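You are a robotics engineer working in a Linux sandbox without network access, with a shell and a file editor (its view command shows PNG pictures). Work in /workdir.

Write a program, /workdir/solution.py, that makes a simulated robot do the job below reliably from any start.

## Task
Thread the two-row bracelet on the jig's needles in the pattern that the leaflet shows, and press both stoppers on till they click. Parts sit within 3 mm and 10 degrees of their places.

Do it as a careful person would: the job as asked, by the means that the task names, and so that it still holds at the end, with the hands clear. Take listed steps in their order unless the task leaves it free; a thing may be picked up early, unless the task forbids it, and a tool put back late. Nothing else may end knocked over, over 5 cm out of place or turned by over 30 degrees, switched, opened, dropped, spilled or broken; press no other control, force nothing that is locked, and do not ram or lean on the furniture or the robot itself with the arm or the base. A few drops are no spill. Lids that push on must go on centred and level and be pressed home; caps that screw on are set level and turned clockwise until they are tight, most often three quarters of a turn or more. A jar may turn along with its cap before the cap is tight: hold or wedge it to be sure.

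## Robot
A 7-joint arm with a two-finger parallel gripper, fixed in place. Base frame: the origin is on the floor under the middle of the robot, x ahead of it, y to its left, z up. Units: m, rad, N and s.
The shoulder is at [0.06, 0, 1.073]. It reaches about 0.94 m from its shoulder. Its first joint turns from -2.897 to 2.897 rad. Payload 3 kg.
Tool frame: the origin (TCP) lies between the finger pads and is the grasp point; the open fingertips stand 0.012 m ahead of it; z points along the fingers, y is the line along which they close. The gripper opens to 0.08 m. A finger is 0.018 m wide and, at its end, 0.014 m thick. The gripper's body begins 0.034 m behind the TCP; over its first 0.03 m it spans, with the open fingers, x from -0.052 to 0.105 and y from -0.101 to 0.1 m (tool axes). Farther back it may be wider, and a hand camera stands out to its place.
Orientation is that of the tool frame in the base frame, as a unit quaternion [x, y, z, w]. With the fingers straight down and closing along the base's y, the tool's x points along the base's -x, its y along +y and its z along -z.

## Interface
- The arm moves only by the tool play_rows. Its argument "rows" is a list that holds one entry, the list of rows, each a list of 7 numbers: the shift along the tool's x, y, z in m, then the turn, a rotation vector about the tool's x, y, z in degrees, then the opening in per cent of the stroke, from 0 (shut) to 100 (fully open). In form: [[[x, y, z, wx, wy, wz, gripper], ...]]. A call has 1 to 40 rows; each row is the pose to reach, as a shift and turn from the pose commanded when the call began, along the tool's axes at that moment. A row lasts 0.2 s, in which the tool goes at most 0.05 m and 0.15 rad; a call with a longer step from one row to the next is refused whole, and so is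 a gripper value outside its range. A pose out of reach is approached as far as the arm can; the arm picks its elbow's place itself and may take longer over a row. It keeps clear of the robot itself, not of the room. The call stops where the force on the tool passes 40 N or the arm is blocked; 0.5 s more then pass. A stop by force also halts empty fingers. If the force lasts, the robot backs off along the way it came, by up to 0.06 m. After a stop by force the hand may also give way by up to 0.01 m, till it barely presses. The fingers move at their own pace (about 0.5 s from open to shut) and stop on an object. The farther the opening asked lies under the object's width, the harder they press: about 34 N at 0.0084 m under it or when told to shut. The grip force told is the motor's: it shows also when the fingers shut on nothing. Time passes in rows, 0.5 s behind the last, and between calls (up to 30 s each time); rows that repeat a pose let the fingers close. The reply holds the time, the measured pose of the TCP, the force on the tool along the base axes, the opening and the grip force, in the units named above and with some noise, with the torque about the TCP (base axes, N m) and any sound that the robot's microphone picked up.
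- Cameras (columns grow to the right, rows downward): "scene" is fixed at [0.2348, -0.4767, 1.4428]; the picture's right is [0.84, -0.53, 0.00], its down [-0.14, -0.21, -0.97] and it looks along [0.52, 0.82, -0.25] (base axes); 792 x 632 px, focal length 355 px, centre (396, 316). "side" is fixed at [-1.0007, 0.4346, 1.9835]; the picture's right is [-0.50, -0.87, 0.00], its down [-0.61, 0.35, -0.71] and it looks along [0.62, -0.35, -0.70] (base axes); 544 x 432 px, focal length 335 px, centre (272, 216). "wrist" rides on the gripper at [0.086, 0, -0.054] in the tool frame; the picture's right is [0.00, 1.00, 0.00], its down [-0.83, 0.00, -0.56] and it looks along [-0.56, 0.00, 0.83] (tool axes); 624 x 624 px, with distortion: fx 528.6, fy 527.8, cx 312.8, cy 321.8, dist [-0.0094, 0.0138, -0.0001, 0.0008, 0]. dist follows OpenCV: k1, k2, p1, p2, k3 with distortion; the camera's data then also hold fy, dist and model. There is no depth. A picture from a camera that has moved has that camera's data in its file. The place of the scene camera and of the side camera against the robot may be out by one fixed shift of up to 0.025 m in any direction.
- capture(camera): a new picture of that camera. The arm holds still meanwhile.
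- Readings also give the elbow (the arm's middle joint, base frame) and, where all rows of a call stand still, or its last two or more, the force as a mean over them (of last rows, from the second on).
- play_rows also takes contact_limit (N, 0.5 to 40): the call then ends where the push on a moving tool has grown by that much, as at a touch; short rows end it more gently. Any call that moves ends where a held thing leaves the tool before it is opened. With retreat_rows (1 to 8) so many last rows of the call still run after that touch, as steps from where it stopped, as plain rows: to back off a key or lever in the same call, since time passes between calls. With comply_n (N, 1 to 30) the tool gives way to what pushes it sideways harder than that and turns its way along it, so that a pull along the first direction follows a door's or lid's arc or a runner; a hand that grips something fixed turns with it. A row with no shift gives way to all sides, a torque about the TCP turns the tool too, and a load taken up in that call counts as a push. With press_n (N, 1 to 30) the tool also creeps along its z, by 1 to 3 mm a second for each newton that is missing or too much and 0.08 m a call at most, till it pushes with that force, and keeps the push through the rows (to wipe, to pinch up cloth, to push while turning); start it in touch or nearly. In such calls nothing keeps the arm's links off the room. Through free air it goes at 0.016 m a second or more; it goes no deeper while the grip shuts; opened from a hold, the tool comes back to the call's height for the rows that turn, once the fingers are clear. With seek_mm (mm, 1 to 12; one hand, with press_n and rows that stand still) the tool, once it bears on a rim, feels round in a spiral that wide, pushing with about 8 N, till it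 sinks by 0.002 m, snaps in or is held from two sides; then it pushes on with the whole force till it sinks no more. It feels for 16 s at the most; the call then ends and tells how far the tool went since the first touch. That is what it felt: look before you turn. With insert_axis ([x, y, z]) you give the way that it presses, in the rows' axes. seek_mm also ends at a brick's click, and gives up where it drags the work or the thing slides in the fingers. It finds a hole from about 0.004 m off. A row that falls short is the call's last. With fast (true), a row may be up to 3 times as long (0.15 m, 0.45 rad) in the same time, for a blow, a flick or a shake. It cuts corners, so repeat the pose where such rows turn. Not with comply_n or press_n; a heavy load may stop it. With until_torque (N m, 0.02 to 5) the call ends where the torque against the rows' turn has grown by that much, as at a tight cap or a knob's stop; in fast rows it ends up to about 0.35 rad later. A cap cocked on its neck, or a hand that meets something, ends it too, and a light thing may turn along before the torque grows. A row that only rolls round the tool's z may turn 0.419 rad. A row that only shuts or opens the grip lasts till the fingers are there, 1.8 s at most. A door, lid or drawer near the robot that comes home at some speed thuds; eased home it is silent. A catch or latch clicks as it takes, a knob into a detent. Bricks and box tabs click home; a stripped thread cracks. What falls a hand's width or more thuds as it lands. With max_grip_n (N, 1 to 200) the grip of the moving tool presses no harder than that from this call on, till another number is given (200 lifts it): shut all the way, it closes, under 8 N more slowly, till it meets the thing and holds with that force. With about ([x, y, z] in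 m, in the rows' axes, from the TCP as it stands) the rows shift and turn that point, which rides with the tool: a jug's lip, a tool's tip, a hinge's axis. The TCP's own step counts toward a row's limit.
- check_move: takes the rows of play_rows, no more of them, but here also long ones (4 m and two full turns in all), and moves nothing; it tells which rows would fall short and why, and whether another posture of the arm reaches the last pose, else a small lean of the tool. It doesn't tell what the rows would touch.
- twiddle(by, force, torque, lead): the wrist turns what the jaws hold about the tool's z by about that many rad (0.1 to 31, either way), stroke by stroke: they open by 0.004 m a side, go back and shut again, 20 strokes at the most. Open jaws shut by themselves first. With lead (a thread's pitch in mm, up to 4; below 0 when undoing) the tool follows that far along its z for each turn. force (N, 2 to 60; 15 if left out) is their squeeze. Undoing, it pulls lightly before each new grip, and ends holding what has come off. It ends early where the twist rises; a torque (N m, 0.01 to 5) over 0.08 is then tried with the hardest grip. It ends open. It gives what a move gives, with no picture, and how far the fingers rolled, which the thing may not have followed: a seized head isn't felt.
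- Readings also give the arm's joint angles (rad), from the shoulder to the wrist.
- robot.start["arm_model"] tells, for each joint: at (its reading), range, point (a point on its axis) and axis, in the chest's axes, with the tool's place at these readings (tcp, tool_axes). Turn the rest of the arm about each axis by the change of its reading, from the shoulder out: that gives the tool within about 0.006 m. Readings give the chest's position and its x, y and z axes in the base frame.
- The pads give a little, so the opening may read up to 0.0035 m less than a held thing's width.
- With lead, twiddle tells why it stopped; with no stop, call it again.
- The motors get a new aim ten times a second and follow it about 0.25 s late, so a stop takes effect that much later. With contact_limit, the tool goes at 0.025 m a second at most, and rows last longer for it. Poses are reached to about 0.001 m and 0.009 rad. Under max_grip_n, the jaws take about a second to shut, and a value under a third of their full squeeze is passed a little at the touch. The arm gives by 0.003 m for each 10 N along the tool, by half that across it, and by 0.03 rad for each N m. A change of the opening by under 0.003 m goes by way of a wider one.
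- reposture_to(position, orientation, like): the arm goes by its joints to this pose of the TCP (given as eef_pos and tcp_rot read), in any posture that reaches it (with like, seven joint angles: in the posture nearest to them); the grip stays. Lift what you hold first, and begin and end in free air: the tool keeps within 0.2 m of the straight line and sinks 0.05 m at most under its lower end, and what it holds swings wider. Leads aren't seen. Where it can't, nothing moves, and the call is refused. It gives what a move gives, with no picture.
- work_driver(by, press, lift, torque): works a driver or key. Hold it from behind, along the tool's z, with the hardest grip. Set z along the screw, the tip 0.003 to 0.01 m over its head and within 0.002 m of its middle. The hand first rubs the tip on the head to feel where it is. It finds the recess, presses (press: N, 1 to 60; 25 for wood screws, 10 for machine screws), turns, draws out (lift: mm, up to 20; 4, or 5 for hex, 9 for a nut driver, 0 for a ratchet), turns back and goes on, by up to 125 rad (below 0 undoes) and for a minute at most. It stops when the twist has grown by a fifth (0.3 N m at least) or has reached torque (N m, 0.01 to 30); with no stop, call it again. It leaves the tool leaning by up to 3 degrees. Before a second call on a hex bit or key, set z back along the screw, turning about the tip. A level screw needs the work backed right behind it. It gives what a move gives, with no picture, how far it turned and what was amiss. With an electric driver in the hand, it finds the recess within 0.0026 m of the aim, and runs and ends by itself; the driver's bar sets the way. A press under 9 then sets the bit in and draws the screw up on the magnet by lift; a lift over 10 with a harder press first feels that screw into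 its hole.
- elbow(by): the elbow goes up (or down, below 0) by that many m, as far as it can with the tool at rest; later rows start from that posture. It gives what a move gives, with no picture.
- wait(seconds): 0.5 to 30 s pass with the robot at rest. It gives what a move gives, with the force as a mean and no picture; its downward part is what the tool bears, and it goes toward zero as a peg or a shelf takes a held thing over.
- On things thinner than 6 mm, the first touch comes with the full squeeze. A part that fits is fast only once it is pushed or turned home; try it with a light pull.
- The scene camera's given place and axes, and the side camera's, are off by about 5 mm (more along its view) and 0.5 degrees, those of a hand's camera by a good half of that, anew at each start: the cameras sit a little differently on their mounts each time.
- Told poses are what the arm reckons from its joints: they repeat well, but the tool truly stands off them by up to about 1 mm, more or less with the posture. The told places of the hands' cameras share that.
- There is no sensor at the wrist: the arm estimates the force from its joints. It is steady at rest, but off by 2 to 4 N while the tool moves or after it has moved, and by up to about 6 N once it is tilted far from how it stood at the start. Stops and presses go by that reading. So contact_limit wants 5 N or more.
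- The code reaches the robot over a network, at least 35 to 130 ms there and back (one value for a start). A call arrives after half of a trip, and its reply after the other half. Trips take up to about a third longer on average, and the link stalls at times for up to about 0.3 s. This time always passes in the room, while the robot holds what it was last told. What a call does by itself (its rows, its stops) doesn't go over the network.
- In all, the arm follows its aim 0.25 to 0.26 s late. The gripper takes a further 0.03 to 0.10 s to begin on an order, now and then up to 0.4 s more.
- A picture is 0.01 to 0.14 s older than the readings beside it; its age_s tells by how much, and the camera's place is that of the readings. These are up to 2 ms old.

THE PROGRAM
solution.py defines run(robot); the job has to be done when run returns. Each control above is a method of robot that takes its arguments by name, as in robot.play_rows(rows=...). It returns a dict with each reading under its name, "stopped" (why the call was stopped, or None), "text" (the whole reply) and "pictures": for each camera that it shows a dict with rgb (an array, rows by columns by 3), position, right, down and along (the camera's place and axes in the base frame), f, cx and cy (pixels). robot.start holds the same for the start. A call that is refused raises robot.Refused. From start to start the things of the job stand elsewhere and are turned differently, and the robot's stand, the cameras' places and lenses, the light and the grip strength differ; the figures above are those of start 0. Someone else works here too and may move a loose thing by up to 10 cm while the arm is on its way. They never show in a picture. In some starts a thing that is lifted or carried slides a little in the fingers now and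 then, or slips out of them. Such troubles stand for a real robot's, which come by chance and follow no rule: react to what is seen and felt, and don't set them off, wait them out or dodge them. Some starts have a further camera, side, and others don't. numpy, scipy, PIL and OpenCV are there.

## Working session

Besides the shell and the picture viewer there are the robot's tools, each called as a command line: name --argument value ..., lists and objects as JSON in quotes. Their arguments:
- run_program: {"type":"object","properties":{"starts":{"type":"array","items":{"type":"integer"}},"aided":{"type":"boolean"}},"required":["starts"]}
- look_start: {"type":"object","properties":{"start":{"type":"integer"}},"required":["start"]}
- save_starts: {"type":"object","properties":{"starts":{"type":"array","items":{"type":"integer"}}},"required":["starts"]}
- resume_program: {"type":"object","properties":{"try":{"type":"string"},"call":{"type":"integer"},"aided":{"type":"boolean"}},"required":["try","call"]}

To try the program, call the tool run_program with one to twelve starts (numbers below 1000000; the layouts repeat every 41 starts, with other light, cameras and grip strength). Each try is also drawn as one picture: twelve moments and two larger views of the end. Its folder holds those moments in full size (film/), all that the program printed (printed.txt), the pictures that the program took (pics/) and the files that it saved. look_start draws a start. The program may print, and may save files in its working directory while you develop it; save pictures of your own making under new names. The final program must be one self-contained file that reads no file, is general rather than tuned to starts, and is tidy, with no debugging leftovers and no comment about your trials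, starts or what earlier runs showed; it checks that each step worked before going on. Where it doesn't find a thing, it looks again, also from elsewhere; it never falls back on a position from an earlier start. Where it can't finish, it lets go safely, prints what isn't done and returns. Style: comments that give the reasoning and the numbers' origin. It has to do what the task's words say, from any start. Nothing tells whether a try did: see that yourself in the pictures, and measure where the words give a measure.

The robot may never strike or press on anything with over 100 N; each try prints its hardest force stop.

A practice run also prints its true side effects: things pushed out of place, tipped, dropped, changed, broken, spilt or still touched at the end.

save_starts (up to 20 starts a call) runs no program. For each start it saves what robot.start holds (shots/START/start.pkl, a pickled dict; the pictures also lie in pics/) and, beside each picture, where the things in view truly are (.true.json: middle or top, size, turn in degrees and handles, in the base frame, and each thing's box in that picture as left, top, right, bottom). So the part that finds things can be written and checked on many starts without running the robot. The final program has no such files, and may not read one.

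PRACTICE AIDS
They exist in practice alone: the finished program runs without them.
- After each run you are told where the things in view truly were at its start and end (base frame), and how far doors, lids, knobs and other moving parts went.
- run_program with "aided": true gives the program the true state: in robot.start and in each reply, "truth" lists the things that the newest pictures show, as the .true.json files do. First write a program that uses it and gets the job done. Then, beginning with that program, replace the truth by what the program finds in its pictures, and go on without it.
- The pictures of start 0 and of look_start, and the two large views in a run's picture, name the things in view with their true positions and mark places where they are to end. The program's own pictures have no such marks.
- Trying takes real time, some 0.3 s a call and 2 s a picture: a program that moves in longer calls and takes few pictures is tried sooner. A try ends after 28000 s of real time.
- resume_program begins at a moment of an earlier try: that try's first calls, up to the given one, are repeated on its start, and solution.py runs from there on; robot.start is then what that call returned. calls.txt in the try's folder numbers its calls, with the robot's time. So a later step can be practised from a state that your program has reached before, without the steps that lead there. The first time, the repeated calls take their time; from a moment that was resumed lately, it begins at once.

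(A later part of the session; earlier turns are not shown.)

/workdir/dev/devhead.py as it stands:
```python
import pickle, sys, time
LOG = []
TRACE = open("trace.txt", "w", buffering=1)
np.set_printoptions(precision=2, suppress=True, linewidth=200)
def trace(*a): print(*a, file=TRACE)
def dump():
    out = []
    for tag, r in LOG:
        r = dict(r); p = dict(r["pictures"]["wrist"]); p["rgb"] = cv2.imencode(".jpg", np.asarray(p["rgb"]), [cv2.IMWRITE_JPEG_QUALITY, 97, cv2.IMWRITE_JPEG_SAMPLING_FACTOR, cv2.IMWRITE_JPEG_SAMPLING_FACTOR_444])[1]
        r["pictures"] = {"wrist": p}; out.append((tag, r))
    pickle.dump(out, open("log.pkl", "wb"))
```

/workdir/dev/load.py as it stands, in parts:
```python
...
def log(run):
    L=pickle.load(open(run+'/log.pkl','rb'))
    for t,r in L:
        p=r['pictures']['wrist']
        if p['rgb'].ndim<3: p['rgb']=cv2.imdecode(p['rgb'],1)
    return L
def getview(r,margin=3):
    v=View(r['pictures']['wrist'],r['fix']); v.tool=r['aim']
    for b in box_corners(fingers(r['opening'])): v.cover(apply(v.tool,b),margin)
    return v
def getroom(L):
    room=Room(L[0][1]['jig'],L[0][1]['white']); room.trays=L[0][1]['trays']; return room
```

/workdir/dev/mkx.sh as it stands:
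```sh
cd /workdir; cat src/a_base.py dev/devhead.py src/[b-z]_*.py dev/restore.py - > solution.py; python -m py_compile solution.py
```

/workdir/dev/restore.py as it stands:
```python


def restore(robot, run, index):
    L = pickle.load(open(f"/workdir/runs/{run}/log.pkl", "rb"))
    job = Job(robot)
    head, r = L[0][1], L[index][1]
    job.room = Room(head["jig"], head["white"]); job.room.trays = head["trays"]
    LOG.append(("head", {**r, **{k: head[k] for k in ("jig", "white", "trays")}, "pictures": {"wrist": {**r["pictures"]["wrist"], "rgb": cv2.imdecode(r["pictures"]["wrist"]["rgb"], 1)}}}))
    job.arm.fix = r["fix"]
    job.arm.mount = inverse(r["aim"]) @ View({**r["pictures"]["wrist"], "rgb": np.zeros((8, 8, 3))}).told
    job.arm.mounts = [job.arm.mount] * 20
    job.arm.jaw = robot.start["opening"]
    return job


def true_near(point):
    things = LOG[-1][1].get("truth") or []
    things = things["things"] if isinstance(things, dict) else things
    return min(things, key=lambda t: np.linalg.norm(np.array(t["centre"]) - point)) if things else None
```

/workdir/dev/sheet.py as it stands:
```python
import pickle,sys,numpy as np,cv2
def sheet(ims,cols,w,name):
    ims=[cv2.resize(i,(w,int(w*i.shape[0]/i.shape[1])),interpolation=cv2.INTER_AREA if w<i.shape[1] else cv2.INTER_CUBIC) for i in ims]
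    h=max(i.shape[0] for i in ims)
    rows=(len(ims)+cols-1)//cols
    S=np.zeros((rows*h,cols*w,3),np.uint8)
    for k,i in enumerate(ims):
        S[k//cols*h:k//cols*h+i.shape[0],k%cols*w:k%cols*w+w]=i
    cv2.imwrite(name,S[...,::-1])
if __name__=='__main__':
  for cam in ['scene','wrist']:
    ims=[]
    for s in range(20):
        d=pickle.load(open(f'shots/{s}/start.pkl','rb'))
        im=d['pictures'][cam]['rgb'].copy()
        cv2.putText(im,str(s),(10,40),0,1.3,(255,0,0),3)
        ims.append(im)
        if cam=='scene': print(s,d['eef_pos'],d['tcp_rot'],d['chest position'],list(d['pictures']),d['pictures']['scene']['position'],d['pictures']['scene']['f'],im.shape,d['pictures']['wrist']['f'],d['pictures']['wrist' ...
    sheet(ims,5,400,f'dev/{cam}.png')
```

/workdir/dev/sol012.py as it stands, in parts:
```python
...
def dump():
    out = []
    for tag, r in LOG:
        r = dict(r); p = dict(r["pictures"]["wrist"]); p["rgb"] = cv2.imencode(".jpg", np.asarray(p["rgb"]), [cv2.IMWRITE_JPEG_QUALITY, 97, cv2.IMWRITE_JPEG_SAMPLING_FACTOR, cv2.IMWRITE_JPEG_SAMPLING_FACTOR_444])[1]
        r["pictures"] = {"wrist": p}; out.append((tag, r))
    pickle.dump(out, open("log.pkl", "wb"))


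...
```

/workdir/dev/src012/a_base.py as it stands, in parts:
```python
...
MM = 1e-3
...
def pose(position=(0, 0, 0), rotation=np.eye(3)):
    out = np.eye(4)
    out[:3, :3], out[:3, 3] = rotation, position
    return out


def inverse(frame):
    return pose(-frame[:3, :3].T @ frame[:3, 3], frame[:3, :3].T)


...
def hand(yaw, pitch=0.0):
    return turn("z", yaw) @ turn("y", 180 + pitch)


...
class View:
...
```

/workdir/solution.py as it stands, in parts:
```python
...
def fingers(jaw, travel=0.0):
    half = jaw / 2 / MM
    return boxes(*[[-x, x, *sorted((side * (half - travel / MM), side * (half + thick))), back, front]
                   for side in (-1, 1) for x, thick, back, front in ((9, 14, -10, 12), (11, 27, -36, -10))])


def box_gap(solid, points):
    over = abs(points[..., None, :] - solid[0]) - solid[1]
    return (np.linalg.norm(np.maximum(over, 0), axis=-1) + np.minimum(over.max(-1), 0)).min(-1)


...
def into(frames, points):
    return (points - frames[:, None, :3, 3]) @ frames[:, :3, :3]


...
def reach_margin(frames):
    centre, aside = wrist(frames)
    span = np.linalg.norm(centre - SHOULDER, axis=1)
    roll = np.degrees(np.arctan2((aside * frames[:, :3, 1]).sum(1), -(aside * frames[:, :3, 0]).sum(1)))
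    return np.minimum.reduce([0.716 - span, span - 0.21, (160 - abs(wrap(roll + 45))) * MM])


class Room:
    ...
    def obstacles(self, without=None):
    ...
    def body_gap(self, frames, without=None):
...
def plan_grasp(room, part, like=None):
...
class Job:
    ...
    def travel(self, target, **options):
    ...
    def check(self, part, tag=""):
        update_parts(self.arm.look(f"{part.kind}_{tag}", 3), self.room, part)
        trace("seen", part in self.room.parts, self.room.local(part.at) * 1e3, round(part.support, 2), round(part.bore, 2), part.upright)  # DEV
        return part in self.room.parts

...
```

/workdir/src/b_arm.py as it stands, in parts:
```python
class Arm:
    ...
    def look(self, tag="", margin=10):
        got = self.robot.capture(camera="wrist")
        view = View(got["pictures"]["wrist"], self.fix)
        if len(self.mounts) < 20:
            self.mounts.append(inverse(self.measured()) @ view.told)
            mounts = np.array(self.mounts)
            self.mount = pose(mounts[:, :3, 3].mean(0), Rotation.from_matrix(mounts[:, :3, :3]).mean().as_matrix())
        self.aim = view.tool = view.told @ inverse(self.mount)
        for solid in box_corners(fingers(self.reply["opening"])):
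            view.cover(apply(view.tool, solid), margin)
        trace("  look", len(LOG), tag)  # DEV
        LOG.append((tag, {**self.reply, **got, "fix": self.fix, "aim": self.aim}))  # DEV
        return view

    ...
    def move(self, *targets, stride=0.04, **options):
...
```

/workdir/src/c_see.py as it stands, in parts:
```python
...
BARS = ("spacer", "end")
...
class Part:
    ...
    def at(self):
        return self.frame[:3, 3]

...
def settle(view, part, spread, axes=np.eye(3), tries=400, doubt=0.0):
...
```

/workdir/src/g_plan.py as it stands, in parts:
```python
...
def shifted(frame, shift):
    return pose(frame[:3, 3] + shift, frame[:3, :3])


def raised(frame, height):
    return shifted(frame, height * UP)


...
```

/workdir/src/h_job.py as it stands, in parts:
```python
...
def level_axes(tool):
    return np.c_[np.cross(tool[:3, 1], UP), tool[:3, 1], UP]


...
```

```bash
cd /workdir && cat > dev/t2.py <<'E'
exec(open('dev/load.py').read())
R=pickle.load(open('dev/rows.pkl','rb'))
def ray_axes(view,part):
    ray=part.at-view.frame[:3,3]; ray/=np.linalg.norm(ray); y=view.tool[:3,1]; y=y-ray*(y@ray); y/=np.linalg.norm(y)
    return np.c_[ray,y,np.cross(ray,y)]
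out=[]
for run in sorted({r['run'] for r in R}):
    L=log(run); room=getroom(L)
    for r in R:
        if r['run']!=run or r['kind']=='stopper': continue
        i=r['i']; rs=L[i][1]; v=getview(rs,0); kind=r['kind']
        p0=Part(kind,v.tool@rs['held'])
        # B: size cue in the shut view
        p=Part(kind,p0.frame.copy()); settle(v,p,[2.0*MM,0.3*MM,0.4*MM,0,0,0],ray_axes(v,p))
        r['B']=(p.at-p0.at)@level_axes(v.tool)
        # above view
        ra=L[i+1][1]; va=getview(ra,0); q0=Part(kind,va.tool@rs['held']); q=Part(kind,q0.frame.copy()); settle(va,q,[2.0*MM,0.3*MM,0.4*MM,0,0,0],ray_axes(va,q))
        r['B2']=(q.at-q0.at)@level_axes(va.tool)
        # C: two looks
        rays=[];sizes=[]
        for k in (i-2,i-1):
            vk=getview(L[k][1],3); pk=Part(kind,p0.frame.copy()); 
            settle(vk,pk,[2.5*MM,2.5*MM,0,0,0,0.15*(kind in BARS)]); settle(vk,pk,[0.5*MM,0.5*MM,0,0,0,0.03*(kind in BARS)])
            e=vk.frame[:3,3]; d=pk.at-e; rays.append((e,d/np.linalg.norm(d),pk.support))
            ps=Part(kind,pk.frame.copy()); settle(vk,ps,[2.0*MM,0.3*MM,0.4*MM,0,0,0],ray_axes(vk,ps)); sizes.append(ps.at[2]-p0.at[2])
        A=sum(np.eye(3)-np.outer(d,d) for e,d,_ in rays); b=sum((np.eye(3)-np.outer(d,d))@e for e,d,_ in rays); X=np.linalg.solve(A,b)
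        r['dzC']=X[2]-p0.at[2]; r['dzS']=sizes; r['sup']=[s for _,_,s in rays]
        d=(p0.at-v.frame[:3,3])@level_axes(v.tool); r['slope']=d[0]/d[2]
pickle.dump(R,open('dev/rows2.pkl','wb'))
E
time python dev/t2.py && cat > dev/a.py <<'E'
import pickle,numpy as np
np.set_printoptions(precision=2,suppress=True,linewidth=200)
R=[r for r in pickle.load(open('/workdir/dev/rows2.pkl','rb')) if 'B' in r]
for name,sel in (('bars',lambda r:r['kind'] in('spacer','end')),('beads',lambda r:r['kind'] not in('spacer','end','stopper'))):
    S=[r for r in R if sel(r)]
    e=np.array([r['err'][0] for r in S])*1e3; sl=np.array([r['slope'] for r in S])
    alt={'B':np.array([r['B'][0] for r in S])*1e3,'B2':np.array([r['B2'][0] for r in S])*1e3,'C':np.array([r['dzC'] for r in S])*1e3*sl,'S70':np.array([r['dzS'][0] for r in S])*1e3*sl,'S20':np.array([r['dzS'][1] for r in S])*1e3*sl}
    print(name,'now',e.mean().round(2),e.std().round(2))
    for k,a in alt.items():
        n=e-a; print('  ',k,'mean',n.mean().round(2),'sd',n.std().round(2),'max',abs(n-n.mean()).max().round(1),'corr',np.corrcoef(e,a)[0,1].round(2),'gain',np.polyfit(a,e,1)[0].round(2))
    for j in np.argsort(-abs(e))[:9]: print('     ',S[j]['run'][5:],S[j]['i'],S[j]['kind'],round(S[j]['pitch']),e[j].round(1),{k:float(a[j].round(1)) for k,a in alt.items()})
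E
python dev/a.py
```

```text
bars now 0.42 1.02
   B mean 0.43 sd 1.21 max 4.9 corr 0.12 gain 0.16
   B2 mean 0.22 sd 1.33 max 5.3 corr 0.12 gain 0.13
   C mean -0.29 sd 1.76 max 5.3 corr 0.29 gain 0.17
   S70 mean -0.14 sd 1.42 max 4.0 corr 0.4 gain 0.28
   S20 mean -0.14 sd 0.95 max 3.4 corr 0.56 gain 0.57
      018_start15 92 spacer -16 3.9 {'B': 2.9, 'B2': 3.2, 'C': 3.0, 'S70': 4.4, 'S20': 4.5}
      018_start11 91 spacer -1 -2.7 {'B': 1.7, 'B2': 2.4, 'C': 0.2, 'S70': 0.5, 'S20': 0.8}
      018_start15 19 end 0 2.2 {'B': 1.1, 'B2': 1.6, 'C': 2.4, 'S70': 3.0, 'S20': 2.2}
      018_start13 90 spacer 0 2.0 {'B': 0.8, 'B2': 0.7, 'C': 0.8, 'S70': 2.1, 'S20': 1.0}
      018_start13 35 spacer 0 1.5 {'B': -0.8, 'B2': 0.5, 'C': 3.2, 'S70': 1.3, 'S20': 1.6}
      018_start13 20 end 0 1.4 {'B': 0.1, 'B2': -0.0, 'C': 3.5, 'S70': -0.1, 'S20': 0.8}
      018_start13 50 spacer 0 1.3 {'B': -0.1, 'B2': 0.4, 'C': 0.1, 'S70': 1.2, 'S20': 1.1}
      018_start15 77 spacer 0 -1.2 {'B': 0.4, 'B2': -1.2, 'C': -1.0, 'S70': 0.8, 'S20': 0.0}
      018_start15 34 spacer 0 1.2 {'B': -1.1, 'B2': -1.4, 'C': 1.4, 'S70': -0.2, 'S20': 0.3}
beads now 0.19 0.86
   B mean 0.69 sd 1.81 max 3.2 corr 0.18 gain 0.09
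   B2 mean 0.35 sd 1.44 max 3.3 corr 0.21 gain 0.13
   C mean -0.47 sd 2.06 max 6.7 corr 0.31 gain 0.12
   S70 mean -0.55 sd 5.42 max 11.0 corr -0.28 gain -0.05
   S20 mean -0.69 sd 2.84 max 7.3 corr -0.13 gain -0.04
      018_start15 59 teal 0 2.6 {'B': 1.2, 'B2': 4.0, 'C': 3.5, 'S70': 8.4, 'S20': 5.3}
      018_start7 83 orange -16 -2.6 {'B': -0.3, 'B2': -0.2, 'C': -1.1, 'S70': 7.4, 'S20': 3.4}
      018_start11 66 teal -16 -2.4 {'B': -1.5, 'B2': -2.3, 'C': -3.2, 'S70': 9.2, 'S20': 3.3}
      018_start15 72 orange -8 2.4 {'B': 4.3, 'B2': 3.2, 'C': 5.7, 'S70': 6.5, 'S20': 4.7}
      018_start7 33 cream 0 2.0 {'B': -0.2, 'B2': -0.1, 'C': 4.0, 'S70': -5.4, 'S20': 0.2}
      018_start13 30 cream 0 1.9 {'B': -0.8, 'B2': -1.4, 'C': 1.4, 'S70': -3.5, 'S20': 0.2}
      018_start13 80 orange 40 1.6 {'B': -0.1, 'B2': 0.1, 'C': -1.0, 'S70': 0.3, 'S20': 0.0}
      018_start13 100 teal -16 -1.5 {'B': -1.6, 'B2': -1.6, 'C': -7.0, 'S70': 8.3, 'S20': 4.4}
      018_start7 98 cream -24 1.3 {'B': 1.4, 'B2': 2.6, 'C': -0.9, 'S70': -7.5, 'S20': -3.8}
real	0m31.110s
user	0m30.719s
sys	0m0.201s
```

```bash
cd /workdir && cat > dev/a.py <<'E'
exec(open('dev/load.py').read())
R=[r for r in pickle.load(open('/workdir/dev/rows2.pkl','rb')) if 'B' in r]
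for run in ('runs/018_start15','runs/018_start13','runs/018_start7'):
    print(run)
    for r in R:
        if r['run']==run: print(f"  {r['i']:3d} {r['kind']:7s} p{r['pitch']:4.0f} at {r['at']*1e3} need dz {r['err'][0]/r['slope']*1e3:5.1f} zerr {r['zerr']*1e3:5.1f} C {r['dzC']*1e3:5.1f} S {np.array(r['dzS'])*1e3} B {r['B'][2]*1e3:5.1f} {r['B2'][2]*1e3:5.1f} sup {np.array(r['sup'])}")
E
python dev/a.py
```

```text
runs/018_start15
   19 end     p  -0 at [ 362.12 -180.69  746.23] need dz  -1.5 zerr  -2.0 C  -1.6 S [-2.08 -1.5 ] B  -0.7  -1.1 sup [0.76 0.83]
   24 teal    p   0 at [343.95 259.14 748.65] need dz   0.0 zerr  -0.5 C   0.6 S [-3.71 -1.73] B  -0.5   0.2 sup [0.86 0.87]
   29 cream   p   0 at [529.77 292.56 752.65] need dz   0.5 zerr  -0.5 C  -0.8 S [3.3  1.94] B   1.7   1.0 sup [0.95 0.89]
   34 spacer  p  -0 at [ 477.47 -248.05  749.23] need dz  -0.9 zerr  -2.6 C  -1.1 S [ 0.14 -0.21] B   0.8   0.2 sup [0.92 0.92]
   39 cream   p   0 at [404.89 -38.27 748.65] need dz  -0.4 zerr  -1.1 C  -1.5 S [3.07 0.64] B   1.0   1.1 sup [0.61 0.62]
   44 orange  p   0 at [361.45 350.34 748.65] need dz   0.5 zerr   0.1 C   0.3 S [-3.39 -1.83] B  -1.0   0.3 sup [0.9  0.85]
   49 spacer  p   0 at [ 549.23 -355.74  749.23] need dz   0.1 zerr  -1.2 C   1.6 S [0.5  0.41] B   0.4  -0.2 sup [0.93 0.93]
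   54 orange  p  -0 at [362.63 187.83 748.65] need dz   0.2 zerr  -0.9 C  -0.4 S [-3.81 -2.38] B   1.6  -0.1 sup [0.93 0.87]
   59 teal    p   0 at [663.85 187.72 748.65] need dz  -1.8 zerr  -2.4 C  -2.4 S [-5.66 -3.53] B  -0.9  -2.6 sup [0.77 0.76]
   72 orange  p  -8 at [ 348.16 -102.91  748.65] need dz  -1.2 zerr  -1.8 C  -2.9 S [-3.25 -2.34] B  -1.8  -1.5 sup [0.94 0.86]
   77 spacer  p  -0 at [ 652.55 -313.46  745.23] need dz   0.9 zerr  -1.7 C   0.7 S [-0.53 -0.03] B  -0.3  -0.1 sup [0.86 0.89]
   82 orange  p  16 at [335.26 -15.39 748.65] need dz  -1.4 zerr  -0.7 C   1.8 S [-4.1  -2.05] B  -0.9  -0.5 sup [0.93 0.93]
   87 cream   p   0 at [365.25 288.03 748.65] need dz   0.1 zerr  -1.4 C  -0.8 S [3.84 1.92] B   1.5   1.2 sup [0.68 0.68]
   92 spacer  p -16 at [431.92 -68.   745.22] need dz  -1.4 zerr  -1.0 C  -1.1 S [-1.64 -1.65] B  -1.1  -1.1 sup [0.9  0.87]
runs/018_start13
   20 end     p  -0 at [600.78 234.86 749.23] need dz  -1.0 zerr   0.2 C  -2.4 S [ 0.06 -0.53] B  -0.1   0.0 sup [0.97 0.96]
   25 teal    p  -0 at [100.64 724.79 751.66] need dz   0.1 zerr   0.7 C  -1.8 S [ 2.68 -2.1 ] B   2.0   0.0 sup [0.91 0.84]
   30 cream   p  -0 at [312.37 277.13 747.65] need dz  -1.3 zerr   0.3 C  -0.9 S [ 2.37 -0.15] B   0.6   1.1 sup [0.71 0.78]
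   35 spacer  p  -0 at [395.19 184.33 744.24] need dz  -1.0 zerr   0.0 C  -2.3 S [-0.95 -1.13] B   0.5  -0.2 sup [0.92 0.91]
   40 cream   p   1 at [296.43 719.3  747.66] need dz  -0.8 zerr   0.5 C  -2.0 S [2.81 0.89] B   0.8   1.0 sup [0.73 0.77]
   45 orange  p   0 at [238.11 406.81 747.66] need dz  -0.6 zerr  -0.2 C   0.1 S [-3.22 -1.89] B  -0.9  -0.4 sup [0.93 0.91]
   50 spacer  p  -0 at [265.11 340.91 744.23] need dz  -1.0 zerr  -0.4 C  -0.1 S [-0.86 -0.81] B   0.1   0.0 sup [0.91 0.93]
   55 orange  p   0 at [333.88 363.82 747.66] need dz  -0.3 zerr   0.4 C  -0.1 S [-3.17 -1.72] B  -0.7  -0.1 sup [0.93 0.91]
   60 teal    p   0 at [ 76.4  530.54 747.66] need dz   0.4 zerr   0.3 C  -0.2 S [-3.8  -2.05] B  -0.5   0.4 sup [0.89 0.86]
   65 teal    p   0 at [263.15 453.29 747.65] need dz  -0.6 zerr   0.5 C  -0.3 S [-2.88 -1.72] B   0.8  -0.4 sup [0.89 0.89]
   70 orange  p   0 at [259.91 506.27 747.66] need dz  -0.4 zerr   0.4 C   0.9 S [-3.25 -2.44] B   1.4   0.6 sup [0.89 0.89]
   75 spacer  p   0 at [629.4   94.75 744.23] need dz  -0.8 zerr  -0.9 C   0.5 S [-1.23 -0.5 ] B  -0.2   0.1 sup [0.89 0.9 ]
   80 orange  p  40 at [300.8  510.26 747.66] need dz  -6.1 zerr  -0.6 C   3.5 S [-1.18 -0.18] B   0.4   0.0 sup [0.95 0.95]
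   85 cream   p -16 at [ 81.84 811.47 747.66] need dz  -0.2 zerr   0.7 C  -0.7 S [3.13 1.13] B   1.3  -0.9 sup [0.76 0.77]
   90 spacer  p  -0 at [360.4  243.75 744.23] need dz  -1.6 zerr  -0.9 C  -0.7 S [-1.72 -0.83] B  -0.6  -0.5 sup [0.89 0.91]
   95 cream   p  16 at [268.18 601.47 751.66] need dz  -0.9 zerr   0.2 C   0.6 S [1.6  1.97] B   2.2   0.0 sup [0.97 0.94]
  100 teal    p -16 at [142.24 835.98 747.66] need dz   0.5 zerr   0.5 C   2.5 S [-2.91 -1.55] B   0.5   0.2 sup [0.91 0.84]
runs/018_start7
   26 teal    p   0 at [677.74 -63.1  747.46] need dz  -0.2 zerr   0.6 C   0.0 S [-3.17 -1.73] B  -0.7  -0.2 sup [0.86 0.88]
   33 cream   p   0 at [ 298.73 -305.4   747.46] need dz  -1.3 zerr   0.2 C  -2.6 S [ 3.49 -0.14] B   0.2   0.3 sup [0.56 0.73]
   38 spacer  p   0 at [ 152.69 -429.4   744.03] need dz  -0.5 zerr  -0.5 C  -0.2 S [-0.72 -0.61] B   0.1   0.3 sup [0.92 0.93]
   43 cream   p   0 at [ 607.54 -180.03  751.46] need dz  -0.1 zerr   0.5 C  -0.6 S [2.5  1.58] B   1.4   1.1 sup [0.96 0.91]
   48 orange  p  -0 at [588.38  -1.58 747.46] need dz  -0.7 zerr  -0.3 C   0.4 S [-3.12 -1.23] B  -1.2  -0.6 sup [0.91 0.92]
   53 spacer  p  -0 at [ 274.55 -369.56  744.03] need dz  -0.6 zerr   0.6 C  -0.6 S [-0.13 -0.5 ] B  -0.1   0.2 sup [0.91 0.92]
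   58 orange  p   0 at [ 689.3  -320.32  747.46] need dz  -0.4 zerr  -0.3 C  -0.0 S [-2.91 -1.48] B  -0.5   0.1 sup [0.91 0.91]
   63 teal    p   0 at [506.19 -90.28 747.46] need dz  -0.5 zerr  -0.2 C  -0.3 S [-3.08 -1.63] B  -0.7  -0.5 sup [0.89 0.89]
   68 teal    p  -0 at [ 357.93 -317.45  747.46] need dz   0.1 zerr  -0.4 C  -0.2 S [-3.  -1.5] B  -0.7  -0.7 sup [0.89 0.89]
   73 orange  p  -0 at [ 434.54 -271.79  747.46] need dz   0.2 zerr  -0.1 C  -0.5 S [0.59 1.38] B   1.5  -0.3 sup [0.91 0.87]
   78 spacer  p  -0 at [ 344.68 -472.24  744.03] need dz  -0.4 zerr   0.2 C  -0.7 S [-0.33 -0.23] B   0.2  -0.1 sup [0.93 0.94]
   83 orange  p -16 at [ 790.44 -170.25  747.46] need dz   0.8 zerr   1.0 C   0.3 S [-2.4  -1.11] B  -0.7  -0.8 sup [0.92 0.85]
   88 cream   p   0 at [ 461.86 -109.59  747.46] need dz  -0.4 zerr   0.6 C  -2.0 S [ 3.62 -0.08] B   0.6   0.9 sup [0.56 0.62]
   93 spacer  p  -8 at [ 278.67 -765.51  744.03] need dz   0.6 zerr   0.3 C   0.1 S [-0.24 -0.19] B  -0.8  -1.4 sup [0.88 0.9 ]
   98 cream   p -24 at [ 405.66 -333.23  747.46] need dz  -0.2 zerr  -0.3 C   0.2 S [1.46 0.74] B  -0.7  -0.8 sup [0.85 0.74]
  103 teal    p -16 at [ 340.11 -374.33  747.46] need dz  -0.0 zerr  -0.3 C   0.0 S [-2.21 -0.57] B  -0.1  -1.4 sup [0.93 0.91]
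  108 end     p  -0 at [ 180.88 -641.23  749.03] need dz  -0.4 zerr  -0.5 C   0.2 S [0.26 0.02] B   0.2   0.3 sup [0.93 0.95]
```

```bash
cd /workdir && cat > dev/a.py <<'E'
exec(open('dev/load.py').read())
for run in ('runs/018_start15','runs/018_start13'):
    L=log(run)
    print(run,[k for k in L[5][1].keys()], L[5][1]['pictures']['wrist'].keys())
    print(L[5][1]['text'][:600])
    M=[]
    for i,(tag,r) in enumerate(L[:36]):
        v=View(r['pictures']['wrist']); m=pose(r['eef_pos'],Rotation.from_quat(r['tcp_rot']).as_matrix())
        M.append(inverse(m)@v.told)
    ref=[m for m,(t,_) in zip(M,L) if t.endswith('shut')][0]
    for i,m in enumerate(M):
        d=m@inverse(ref); print(i,L[i][0][:16].ljust(16),L[i][1]['pictures']['wrist'].get('age_s'),d[:3,3]*1e3,Rotation.from_matrix(d[:3,:3]).as_rotvec()*1e3)
E
python dev/a.py; sed -n 1,12p runs/018_start15/calls.txt
```

```text
runs/018_start15 ['stopped', 'text', 'clock', 'eef_pos', 'tcp_rot', 'ft_force', 'wrist_torque', 'opening', 'grasp_force', 'joint angles', 'elbow', "joints allow a turn about the tool's z of", 'chest position', 'chest axes', 'truth', 'pictures', 'taken', 'fix', 'aim'] dict_keys(['position', 'right', 'down', 'along', 'f', 'cx', 'cy', 'fy', 'dist', 'model', 'age_s', 'rgb'])
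taken
0 search15         0.038 [ 0.24  0.46 -0.06] [-2.   -0.63 -1.61]
1 confirm          0.035 [0.35 0.55 0.03] [-1.91  0.12 -1.48]
2 cal(0, 20, 0, 0. 0.045 [0.39 0.61 0.02] [-1.19  0.1  -1.61]
3 cal(0,)          0.04 [ 0.28  0.51 -0.11] [ 0.05  0.22 -1.14]
4 cal(-60,)        0.021 [ 0.41  0.46 -0.15] [ 0.01  1.31 -1.34]
5 cal(55,)         0.047 [ 0.16  0.05 -0.19] [-1.05  0.42  0.37]
6 cal(170,)        0.03 [ 0.64  0.02 -0.24] [ 1.65 -0.97 -2.07]
7 cal(125,)        0.046 [ 0.19 -0.07 -0.52] [-0.37 -0.91 -1.66]
8 cal(90, -20, 0.0 0.029 [-0.28 -0.04 -0.01] [-1.17 -1.15 -1.53]
9 cal(90, 25, -0.0 0.021 [ 0.48  0.28 -0.08] [-1.9  -0.6  -2.59]
10 cal(90,)         0.04 [0.45 0.14 0.11] [-0.84 -0.31 -0.86]
11 leaf             0.043 [ 0.23 -0.04 -0.1 ] [ 0.96 -0.76 -2.15]
12 sur-0.38         0.041 [0.4  0.74 0.13] [ 1.    1.01 -0.19]
13 sur-0.19         0.044 [ 0.42  0.44 -0.19] [-0.85 -0.85 -2.42]
14 sur0.00          0.042 [ 0.45  0.55 -0.15] [-1.86 -0.7  -0.31]
15 sur0.19          0.049 [ 0.57  0.54 -0.28] [-1.98 -0.09 -1.82]
16 sur0.38          0.033 [ 0.44  0.07 -0.28] [-2.62 -0.32 -0.94]
17 end_look70       0.027 [ 0.37 -0.14 -0.14] [-0.79 -1.53 -0.44]
18 end_look20       0.03 [ 0.18  0.12 -0.09] [-1.5  -1.43  0.32]
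19 end_shut         0.037 [-0.  0.  0.] [0. 0. 0.]
20 end_above        0.035 [-0.02 -0.27 -0.35] [-1.61 -0.53 -0.7 ]
21 end_front        0.027 [0.22 0.57 0.18] [-0.5   0.76 -2.19]
22 teal_look70      0.049 [ 0.29  0.53 -0.22] [-0.47 -2.28 -1.98]
23 teal_look20      0.018 [ 0.24 -0.19 -0.18] [-0.07 -0.3  -1.02]
24 teal_shut        0.022 [ 0.17 -0.18 -0.1 ] [-1.04 -2.33 -1.72]
25 teal_above       0.027 [ 0.14 -0.04 -0.25] [-3.   -1.5  -2.08]
26 teal_front       0.037 [ 0.11  0.52 -0.48] [ 0.92  0.27 -1.7 ]
27 cream_look70     0.042 [ 0.09  0.46 -0.13] [-1.25 -1.7  -1.31]
28 cream_look20     0.025 [ 0.41  0.09 -0.11] [-0.58 -1.42 -1.01]
29 cream_shut       0.018 [-0.08 -0.02 -0.19] [-0.26 -1.2  -1.08]
30 cream_above      0.024 [-0.01  0.38  0.01] [-0.41 -0.09 -1.35]
31 cream_front      0.049 [0.27 0.48 0.04] [-0.71 -0.36 -2.52]
32 spacer_look70    0.021 [-0.14  1.    0.21] [-1.19 -0.83 -1.66]
33 spacer_look20    0.028 [0.28 0.41 0.23] [-0.08  0.28 -1.28]
34 spacer_shut      0.044 [0.18 0.37 0.21] [-1.33  0.05 -0.67]
35 spacer_above     0.022 [-0.08  0.27 -0.19] [-3.19  0.14 -2.3 ]
runs/018_start13 ['stopped', 'text', 'clock', 'eef_pos', 'tcp_rot', 'ft_force', 'wrist_torque', 'opening', 'grasp_force', 'joint angles', 'elbow', "joints allow a turn about the tool's z of", 'chest position', 'chest axes', 'truth', 'pictures', 'taken', 'fix', 'aim'] dict_keys(['position', 'right', 'down', 'along', 'f', 'cx', 'cy', 'fy', 'dist', 'model', 'age_s', 'rgb'])
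taken
0 search15         0.116 [ 0.64 -0.41 -0.22] [ 1.74 -0.27 -0.26]
1 search50         0.134 [ 0.33 -0.56 -0.06] [-2.72  0.29  0.16]
2 confirm          0.13 [ 0.29 -0.37  0.84] [-1.17 -0.11 -0.49]
3 cal(0, 20, 0, 0. 0.115 [ 0.36 -0.13  0.46] [-0.48 -0.67 -1.06]
4 cal(0,)          0.104 [ 0.04 -0.22 -0.22] [-1.28  0.36 -0.23]
5 cal(-60,)        0.131 [ 0.42 -0.36  0.12] [-0.13 -0.19 -0.9 ]
6 cal(55,)         0.127 [ 0.04 -0.14  0.03] [0.37 0.55 1.72]
7 cal(170,)        0.128 [-0.29 -0.57 -0.05] [-1.43  0.5   1.  ]
8 cal(125,)        0.117 [-0.07 -0.5  -0.01] [-2.12 -1.97 -0.62]
9 cal(90, -20, 0.0 0.119 [-0.23 -0.29  0.09] [-1.27  0.1   0.21]
10 cal(90, 25, -0.0 0.108 [ 0.25 -0.26  0.19] [-1.61 -0.77  0.11]
11 cal(90,)         0.127 [-0.17 -0.41  0.07] [-1.05  0.83  1.6 ]
12 leaf             0.119 [-0.07 -0.28 -0.21] [-0.15 -1.21 -1.54]
13 sur-0.38         0.125 [0.29 0.16 0.04] [-1.33 -0.39  1.57]
14 sur-0.19         0.123 [ 0.44 -0.15  0.38] [-0.26 -0.59 -0.49]
15 sur0.00          0.129 [ 0.35 -0.33  0.37] [-0.48  0.46 -0.33]
16 sur0.19          0.113 [ 0.11 -0.46 -0.02] [-0.53 -0.71  0.23]
17 sur0.38          0.124 [ 0.12 -0.61 -0.32] [-2.13 -0.07  1.23]
18 end_look70       0.118 [ 0.14 -0.28 -0.1 ] [-0.66 -0.13  1.06]
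19 end_look20       0.126 [ 0.38 -0.21  0.5 ] [-1.44  1.45  0.28]
20 end_shut         0.132 [ 0. -0.  0.] [0. 0. 0.]
21 end_above        0.117 [ 0.2  -0.27 -0.21] [-1.81  0.36 -0.41]
22 end_front        0.11 [-0.09 -0.64 -0.01] [-0.4   1.16  0.71]
23 teal_look70      0.127 [0.52 0.07 0.45] [-1.16  0.78  0.4 ]
24 teal_look20      0.121 [ 0.24 -0.39  0.82] [-2.27  1.38  0.93]
25 teal_shut        0.111 [-0.21 -0.32  0.01] [ 0.2  -1.64 -1.43]
26 teal_above       0.115 [-0.05 -0.28 -0.14] [-1.37 -0.46  2.25]
27 teal_front       0.111 [ 0.1  -0.18 -0.07] [-0.3  -0.26  0.14]
28 cream_look70     0.111 [-0.12 -0.45 -0.24] [-0.18  1.53  0.75]
29 cream_look20     0.119 [-0.11  0.44 -0.09] [-0.8  -1.02  0.88]
30 cream_shut       0.105 [ 0.08 -0.61 -0.06] [-2.8  -0.54  1.25]
31 cream_above      0.124 [ 0.26 -0.09  0.08] [-0.3   0.29 -0.1 ]
32 cream_front      0.118 [-0.03 -0.37  0.39] [-1.54 -0.17 -1.48]
33 spacer_look70    0.13 [-0.45 -0.12 -0.02] [-1.12 -0.99  2.02]
34 spacer_look20    0.135 [-0.   -0.38  0.13] [-2.03 -0.05 -0.16]
35 spacer_shut      0.124 [ 0.34 -0.5  -0.04] [-1.23  0.39  0.22]
1 2.0 s play_rows
2 2.0 s capture
3 4.8 s play_rows
4 4.8 s capture
5 6.2 s play_rows
6 6.3 s capture
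7 8.1 s play_rows
8 8.2 s capture
9 10.9 s play_rows
10 11.0 s capture
11 15.4 s play_rows
12 15.5 s capture
```

```bash
cd /workdir && sh dev/mkx.sh <<'E'
def run(robot):
    arm = Arm(robot)
    home = pose([0.45, 0.1, 1.0], hand(60))
    arm.move(home)
    for name, target in (("down", raised(home, -0.05)), ("side", shifted(home, [0.0, 0.05, -0.05])), ("turn", pose([0.5, 0.0, 0.98], hand(0, 15)))):
        arm.move(target)
        out = []
        for k in range(6):
            got = robot.capture(camera="wrist")
            v = View(got["pictures"]["wrist"])
            out.append(v.told)
            if k not in (0, 4): robot.wait(seconds=0.5)
        print(name)
        for t in out:
            d = inverse(out[-1]) @ t
            print("  ", d[:3, 3] * 1e3, Rotation.from_matrix(d[:3, :3]).as_rotvec() * 1e3)
E
```

```text
(no output)
```

run_program --starts '[13]' --aided true

```text
start 13: the program ran to its end; ended at 24 s after 34 calls; force stops 0; side effects: none; picture: runs/019_start13/film.png
truly, at the start (base frame, m): end bar middle [0.6, 0.234, 0.749], turned 73.0 degrees; spacer bar middle [0.358, 0.242, 0.744], turned 168.0 degrees; cream barrel bead middle [0.31, 0.277, 0.747], turned -161.0 degrees; orange barrel bead middle [0.333, 0.364, 0.747], turned -103.0 degrees; spacer bar middle [0.264, 0.339, 0.744], turned 16.0 degrees; orange barrel bead middle [0.237, 0.405, 0.747], turned -14.0 degrees; orange barrel bead middle [0.299, 0.509, 0.747], turned 44.0 degrees; spacer bar middle [0.393, 0.184, 0.744], turned -57.0 degrees; orange barrel bead middle [0.26, 0.506, 0.747], turned 125.0 degrees; spacer bar middle [0.629, 0.096, 0.744], turned -138.0 degrees; cream barrel bead middle [0.268, 0.599, 0.751], turned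 -55.0 degrees; teal barrel bead middle [0.264, 0.454, 0.747], turned -80.0 degrees; end bar middle [0.601, 0.374, 0.745], turned 135.0 degrees; bead stopper middle [0.632, 0.271, 0.751], turned 32.0 degrees; bead stopper middle [0.507, 0.171, 0.751], turned -59.0 degrees; two-hole bar tray middle [0.525, 0.262, 0.745], turned -37.0 degrees
truly, at the end (base frame, m): end bar middle [0.6, 0.234, 0.749], turned 73.0 degrees; spacer bar middle [0.358, 0.242, 0.744], turned 168.0 degrees; cream barrel bead middle [0.31, 0.277, 0.747], turned -161.0 degrees; orange barrel bead middle [0.333, 0.364, 0.747], turned -103.0 degrees; spacer bar middle [0.264, 0.339, 0.744], turned 16.0 degrees; orange barrel bead middle [0.237, 0.405, 0.747], turned -14.0 degrees; spacer bar middle [0.393, 0.184, 0.744], turned -57.0 degrees; spacer bar middle [0.629, 0.096, 0.744], turned -138.0 degrees; teal barrel bead middle [0.264, 0.454, 0.747], turned -80.0 degrees; end bar middle [0.601, 0.374, 0.745], turned 135.0 degrees; bead stopper middle [0.632, 0.271, 0.751], turned 32.0 degrees; bead stopper middle [0.507, 0.171, 0.751], turned -59.0 degrees; two-hole bar tray middle [0.525, 0.262, 0.745], turned -37.0 degrees
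down
   [0. 0. 0.] [0.35 0.08 0.09]
   [0. 0. 0.] [ 0.14 -0.03  0.02]
   [0. 0. 0.] [-0.04 -0.   -0.  ]
   [0. 0. 0.] [-0.04 -0.   -0.  ]
   [0. 0. 0.] [-0.04 -0.   -0.  ]
   [0. 0. 0.] [0. 0. 0.]
side
   [0.15 0.21 0.14] [ 0.81 -0.63  0.21]
   [0.05 0.07 0.05] [ 0.18 -0.2   0.11]
   [0. 0. 0.] [-0.03  0.   -0.  ]
   [0. 0. 0.] [-0.03  0.   -0.  ]
   [0. 0. 0.] [-0.03  0.01 -0.02]
   [0. 0. 0.] [0. 0. 0.]
turn
   [-0.2   0.09  0.03] [0.51 0.06 2.01]
   [-0.2 -0.   0. ] [0.22 0.01 1.19]
   [0. 0. 0.] [0. 0. 0.]
   [0. 0. 0.] [0. 0. 0.]
   [0. 0. 0.] [0. 0. 0.]
   [0. 0. 0.] [0. 0. 0.]
```

```bash
cd /workdir && python - <<'E'
import re
s=open('src/b_arm.py').read()
s=s.replace('''        got = self.robot.capture(camera="wrist")
''','''        self.reply = self.robot.wait(seconds=0.5)
        got = self.robot.capture(camera="wrist")
''')
open('src/b_arm.py','w').write(s)
E
sh dev/mkx.sh <<'E'
def approach(self, grasp):
    arm, part, room = self.arm, grasp.part, self.room
    arm.jaw = grasp.jaw
    if not (self.travel(raised(grasp.frame, 70 * MM)) and self.check(part, "look70")):
        return None
    grasp = plan_grasp(room, part, grasp)
    if grasp is None:
        return None
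    axes = level_axes(grasp.frame)
    points, radii = room.obstacles()
    for tag, shift in (("S", [55, 0, 70]), ("L", [0, 30, 35]), ("R", [0, -30, 35])):
        frames = np.array([shifted(raised(grasp.frame, shift[2] * MM), axes @ np.array([shift[0], shift[1], 0]) * MM * t) for t in (0, 0.5, 1)])
        gap = min(room.body_gap(frames).min(), (box_gap(fingers(grasp.jaw), into(frames, points)) - radii).min())
        if gap > 8 * MM and reach_margin(frames).min() > 2 * MM:
            arm.move(frames[0], frames[2])
            arm.look(f"{part.kind}_x{tag}", 3)
            arm.move(frames[0])
    if not (arm.move(raised(grasp.frame, 20 * MM)) and self.check(part, "look20")):
        return None
    return plan_grasp(room, part, grasp)
Job.approach = approach
_grip = Arm.grip
def grip(self, jaw):
    if jaw == 0: self.look("any_down", 0)
    return _grip(self, jaw)
Arm.grip = grip
E
python - <<'E'
print(open('/workdir/solution.py').read().count('def run('))
E
```

```text
1
```

run_program --starts '[15,13,11,1]' --aided true

```text
start 15: the program ran to its end; ended at 828 s after 754 calls; force stops 0; side effects: none; picture: runs/020_start15/film.png
truly, at the start (base frame, m): end bar middle [0.362, -0.179, 0.745], turned 101.0 degrees; teal barrel bead middle [0.491, 0.011, 0.747], turned -176.0 degrees; cream barrel bead middle [0.529, 0.291, 0.751], turned 170.0 degrees; spacer bar middle [0.478, -0.248, 0.748], turned -14.0 degrees; cream barrel bead middle [0.538, 0.074, 0.751], turned 104.0 degrees; orange barrel bead middle [0.348, -0.101, 0.747], turned 84.0 degrees; spacer bar middle [0.549, -0.355, 0.748], turned 94.0 degrees; orange barrel bead middle [0.362, 0.188, 0.747], turned -125.0 degrees; teal barrel bead middle [0.342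, 0.259, 0.747], turned 147.0 degrees; teal barrel bead middle [0.661, 0.187, 0.747], turned 119.0 degrees; orange barrel bead middle [0.361, 0.349, 0.747], turned -73.0 degrees; spacer bar middle [0.435, -0.07, 0.744], turned -98.0 degrees; orange barrel bead middle [0.334, -0.014, 0.747], turned -82.0 degrees; cream barrel bead middle [0.404, -0.038, 0.747], turned -35.0 degrees; spacer bar middle [0.653, -0.313, 0.744], turned -127.0 degrees; cream barrel bead middle [0.364, 0.288, 0.747], turned 38.0 degrees
truly, at the end (base frame, m): end bar middle [0.503, -0.071, 0.765], turned 92.0 degrees; teal barrel bead middle [0.502, -0.081, 0.883], turned -12.0 degrees; cream barrel bead middle [0.503, -0.081, 0.777], turned 167.0 degrees; spacer bar middle [0.503, -0.071, 0.789], turned 92.0 degrees; cream barrel bead middle [0.503, -0.061, 0.883], turned 105.0 degrees; orange barrel bead middle [0.503, -0.081, 0.838], turned 78.0 degrees; spacer bar middle [0.503, -0.07, 0.811], turned 89.0 degrees; orange barrel bead middle [0.503, -0.061, 0.823], turned -66.0 degrees; teal barrel bead middle [0.503, -0.06, 0.777], turned 147.0 degrees; teal barrel bead middle [0.503, -0.081, 0.823], turned 6.0 degrees; orange barrel bead middle [0.503, -0.08, 0.8], turned -69.0 degrees; spacer bar middle [0.503, -0.07, 0.872], turned -89.0 degrees; orange barrel bead middle [0.503, -0.06, 0.861], turned -37.0 degrees; cream barrel bead middle [0.503, -0.061, 0.8], turned -68.0 degrees; spacer bar middle [0.502, -0.071, 0.849], turned -90.0 degrees; cream barrel bead middle [0.504, -0.081, 0.861], turned 97.0 degrees
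The bracelet is threaded and both stoppers have clicked.

start 13: the program ran to its end; ended at 977 s after 803 calls; force stops 0; side effects: none; picture: runs/020_start13/film.png
truly, at the start (base frame, m): end bar middle [0.6, 0.234, 0.749], turned 73.0 degrees; spacer bar middle [0.358, 0.242, 0.744], turned 168.0 degrees; cream barrel bead middle [0.31, 0.277, 0.747], turned -161.0 degrees; orange barrel bead middle [0.333, 0.364, 0.747], turned -103.0 degrees; spacer bar middle [0.264, 0.339, 0.744], turned 16.0 degrees; orange barrel bead middle [0.237, 0.405, 0.747], turned -14.0 degrees; orange barrel bead middle [0.299, 0.509, 0.747], turned 44.0 degrees; spacer bar middle [0.393, 0.184, 0.744], turned -57.0 degrees; orange barrel bead middle [0.26, 0.506, 0.747], turned 125.0 degrees; spacer bar middle [0.629, 0.096, 0.744], turned -138.0 degrees; cream barrel bead middle [0.268, 0.599, 0.751], turned -55.0 degrees; teal barrel bead middle [0.264, 0.454, 0.747], turned -80.0 degrees; end bar middle [0.601, 0.374, 0.745], turned 135.0 degrees; bead stopper middle [0.632, 0.271, 0.751], turned 32.0 degrees; bead stopper middle [0.507, 0.171, 0.751], turned -59.0 degrees; two-hole bar tray middle [0.525, 0.262, 0.745], turned -37.0 degrees
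truly, at the end (base frame, m): end bar middle [0.356, 0.456, 0.896], turned 135.0 degrees; teal barrel bead middle [0.363, 0.449, 0.883], turned 69.0 degrees; cream barrel bead middle [0.348, 0.463, 0.8], turned -102.0 degrees; spacer bar middle [0.355, 0.456, 0.872], turned 135.0 degrees; cream barrel bead middle [0.362, 0.449, 0.777], turned -159.0 degrees; orange barrel bead middle [0.348, 0.463, 0.823], turned -48.0 degrees; spacer bar middle [0.356, 0.456, 0.811], turned -44.0 degrees; orange barrel bead middle [0.363, 0.449, 0.8], turned -32.0 degrees; teal barrel bead middle [0.348, 0.463, 0.777], turned 134.0 degrees; teal barrel bead middle [0.363, 0.448, 0.823], turned -115.0 degrees; orange barrel bead middle [0.348, 0.463, 0.861], turned 38.0 degrees; spacer bar middle [0.356, 0.455, 0.789], turned -45.0 degrees; orange barrel bead middle [0.364, 0.448, 0.838], turned 140.0 degrees; cream barrel bead middle [0.363, 0.448, 0.861], turned 2.0 degrees; spacer bar middle [0.356, 0.455, 0.849], turned -45.0 degrees; cream barrel bead middle [0.349, 0.463, 0.883], turned -112.0 degrees
The bracelet is threaded and both stoppers have clicked.

start 11: the program ran to its end; ended at 935 s after 815 calls; force stops 0; side effects: none; picture: runs/020_start11/film.png
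truly, at the start (base frame, m): end bar middle [0.412, -0.128, 0.745], turned 2.0 degrees; teal barrel bead middle [0.484, 0.521, 0.751], turned 175.0 degrees; cream barrel bead middle [0.427, 0.339, 0.747], turned 17.0 degrees; spacer bar middle [0.597, -0.288, 0.744], turned -33.0 degrees; cream barrel bead middle [0.67, 0.374, 0.747], turned -18.0 degrees; orange barrel bead middle [0.429, 0.253, 0.747], turned 14.0 degrees; spacer bar middle [0.695, -0.057, 0.744], turned -118.0 degrees; orange barrel bead middle [0.445, 0.436, 0.747], turned 62.0 degrees; teal barrel bead middle [0.666, 0.57, 0.747], turned -129.0 degrees; teal barrel bead middle [0.481, 0.325, 0.751], turned 95.0 degrees; orange barrel bead middle [0.626, 0.324, 0.751], turned 104.0 degrees; spacer bar middle [0.639, -0.102, 0.748], turned 83.0 degrees; orange barrel bead middle [0.515, 0.095, 0.747], turned 0.0 degrees; cream barrel bead middle [0.453, 0.221, 0.747], turned 115.0 degrees; spacer bar middle [0.491, -0.122, 0.748], turned 68.0 degrees; cream barrel bead middle [0.718, 0.389, 0.747], turned 113.0 degrees
truly, at the end (base frame, m): end bar middle [0.574, 0.141, 0.896], turned 90.0 degrees; teal barrel bead middle [0.574, 0.131, 0.883], turned 174.0 degrees; cream barrel bead middle [0.574, 0.152, 0.8], turned 17.0 degrees; spacer bar middle [0.574, 0.142, 0.872], turned 92.0 degrees; cream barrel bead middle [0.574, 0.131, 0.861], turned 53.0 degrees; orange barrel bead middle [0.574, 0.131, 0.8], turned 15.0 degrees; spacer bar middle [0.573, 0.142, 0.789], turned -90.0 degrees; orange barrel bead middle [0.574, 0.151, 0.823], turned -26.0 degrees; teal barrel bead middle [0.573, 0.151, 0.838], turned -83.0 degrees; teal barrel bead middle [0.574, 0.132, 0.823], turned 6.0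 degrees; orange barrel bead middle [0.574, 0.132, 0.838], turned 17.0 degrees; spacer bar middle [0.573, 0.141, 0.849], turned 90.0 degrees; orange barrel bead middle [0.574, 0.152, 0.861], turned 1.0 degrees; cream barrel bead middle [0.574, 0.132, 0.777], turned 114.0 degrees; spacer bar middle [0.574, 0.142, 0.811], turned -90.0 degrees; cream barrel bead middle [0.574, 0.151, 0.883], turned -143.0 degrees
The bracelet is threaded and both stoppers have clicked.

start 1: the program ran to its end; ended at 967 s after 820 calls; force stops 0; side effects: none; picture: runs/020_start1/film.png
truly, at the start (base frame, m): end bar middle [0.625, -0.138, 0.749], turned 135.0 degrees; teal barrel bead middle [0.676, 0.417, 0.747], turned 156.0 degrees; cream barrel bead middle [0.487, -0.018, 0.747], turned -112.0 degrees; spacer bar middle [0.566, -0.232, 0.748], turned 93.0 degrees; cream barrel bead middle [0.583, 0.516, 0.747], turned -50.0 degrees; orange barrel bead middle [0.446, 0.1, 0.747], turned -177.0 degrees; spacer bar middle [0.405, 0.028, 0.744], turned -70.0 degrees; orange barrel bead middle [0.677, 0.51, 0.747], turned -104.0 degrees; teal barrel bead middle [0.585, 0.376, 0.751], turned -175.0 degrees; teal barrel bead middle [0.504, 0.095, 0.747], turned -45.0 degrees; orange barrel bead middle [0.445, 0.268, 0.747], turned -114.0 degrees; spacer bar middle [0.438, -0.1, 0.744], turned 115.0 degrees; orange barrel bead middle [0.432, 0.144, 0.747], turned -173.0 degrees; cream barrel bead middle [0.447, 0.207, 0.747], turned 70.0 degrees; spacer bar middle [0.441, -0.191, 0.744], turned 83.0 degrees; cream barrel bead middle [0.41, 0.341, 0.747], turned -166.0 degrees
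truly, at the end (base frame, m): end bar middle [0.574, 0.071, 0.765], turned 88.0 degrees; teal barrel bead middle [0.574, 0.08, 0.838], turned -149.0 degrees; cream barrel bead middle [0.575, 0.061, 0.777], turned -111.0 degrees; spacer bar middle [0.575, 0.07, 0.872], turned 90.0 degrees; cream barrel bead middle [0.573, 0.061, 0.861], turned -35.0 degrees; orange barrel bead middle [0.574, 0.081, 0.823], turned 158.0 degrees; spacer bar middle [0.575, 0.071, 0.811], turned -90.0 degrees; orange barrel bead middle [0.574, 0.081, 0.861], turned -60.0 degrees; teal barrel bead middle [0.574, 0.08, 0.777], turned -174.0 degrees; teal barrel bead middle [0.574, 0.06, 0.883], turned 56.0 degrees; orange barrel bead middle [0.574, 0.06, 0.838], turned 156.0 degrees; spacer bar middle [0.575, 0.07, 0.849], turned 90.0 degrees; orange barrel bead middle [0.575, 0.061, 0.8], turned -172.0 degrees; cream barrel bead middle [0.574, 0.08, 0.883], turned 159.0 degrees; spacer bar middle [0.575, 0.07, 0.789], turned 90.0 degrees; cream barrel bead middle [0.574, 0.081, 0.8], turned -164.0 degrees
The bracelet is threaded and both stoppers have clicked.
```

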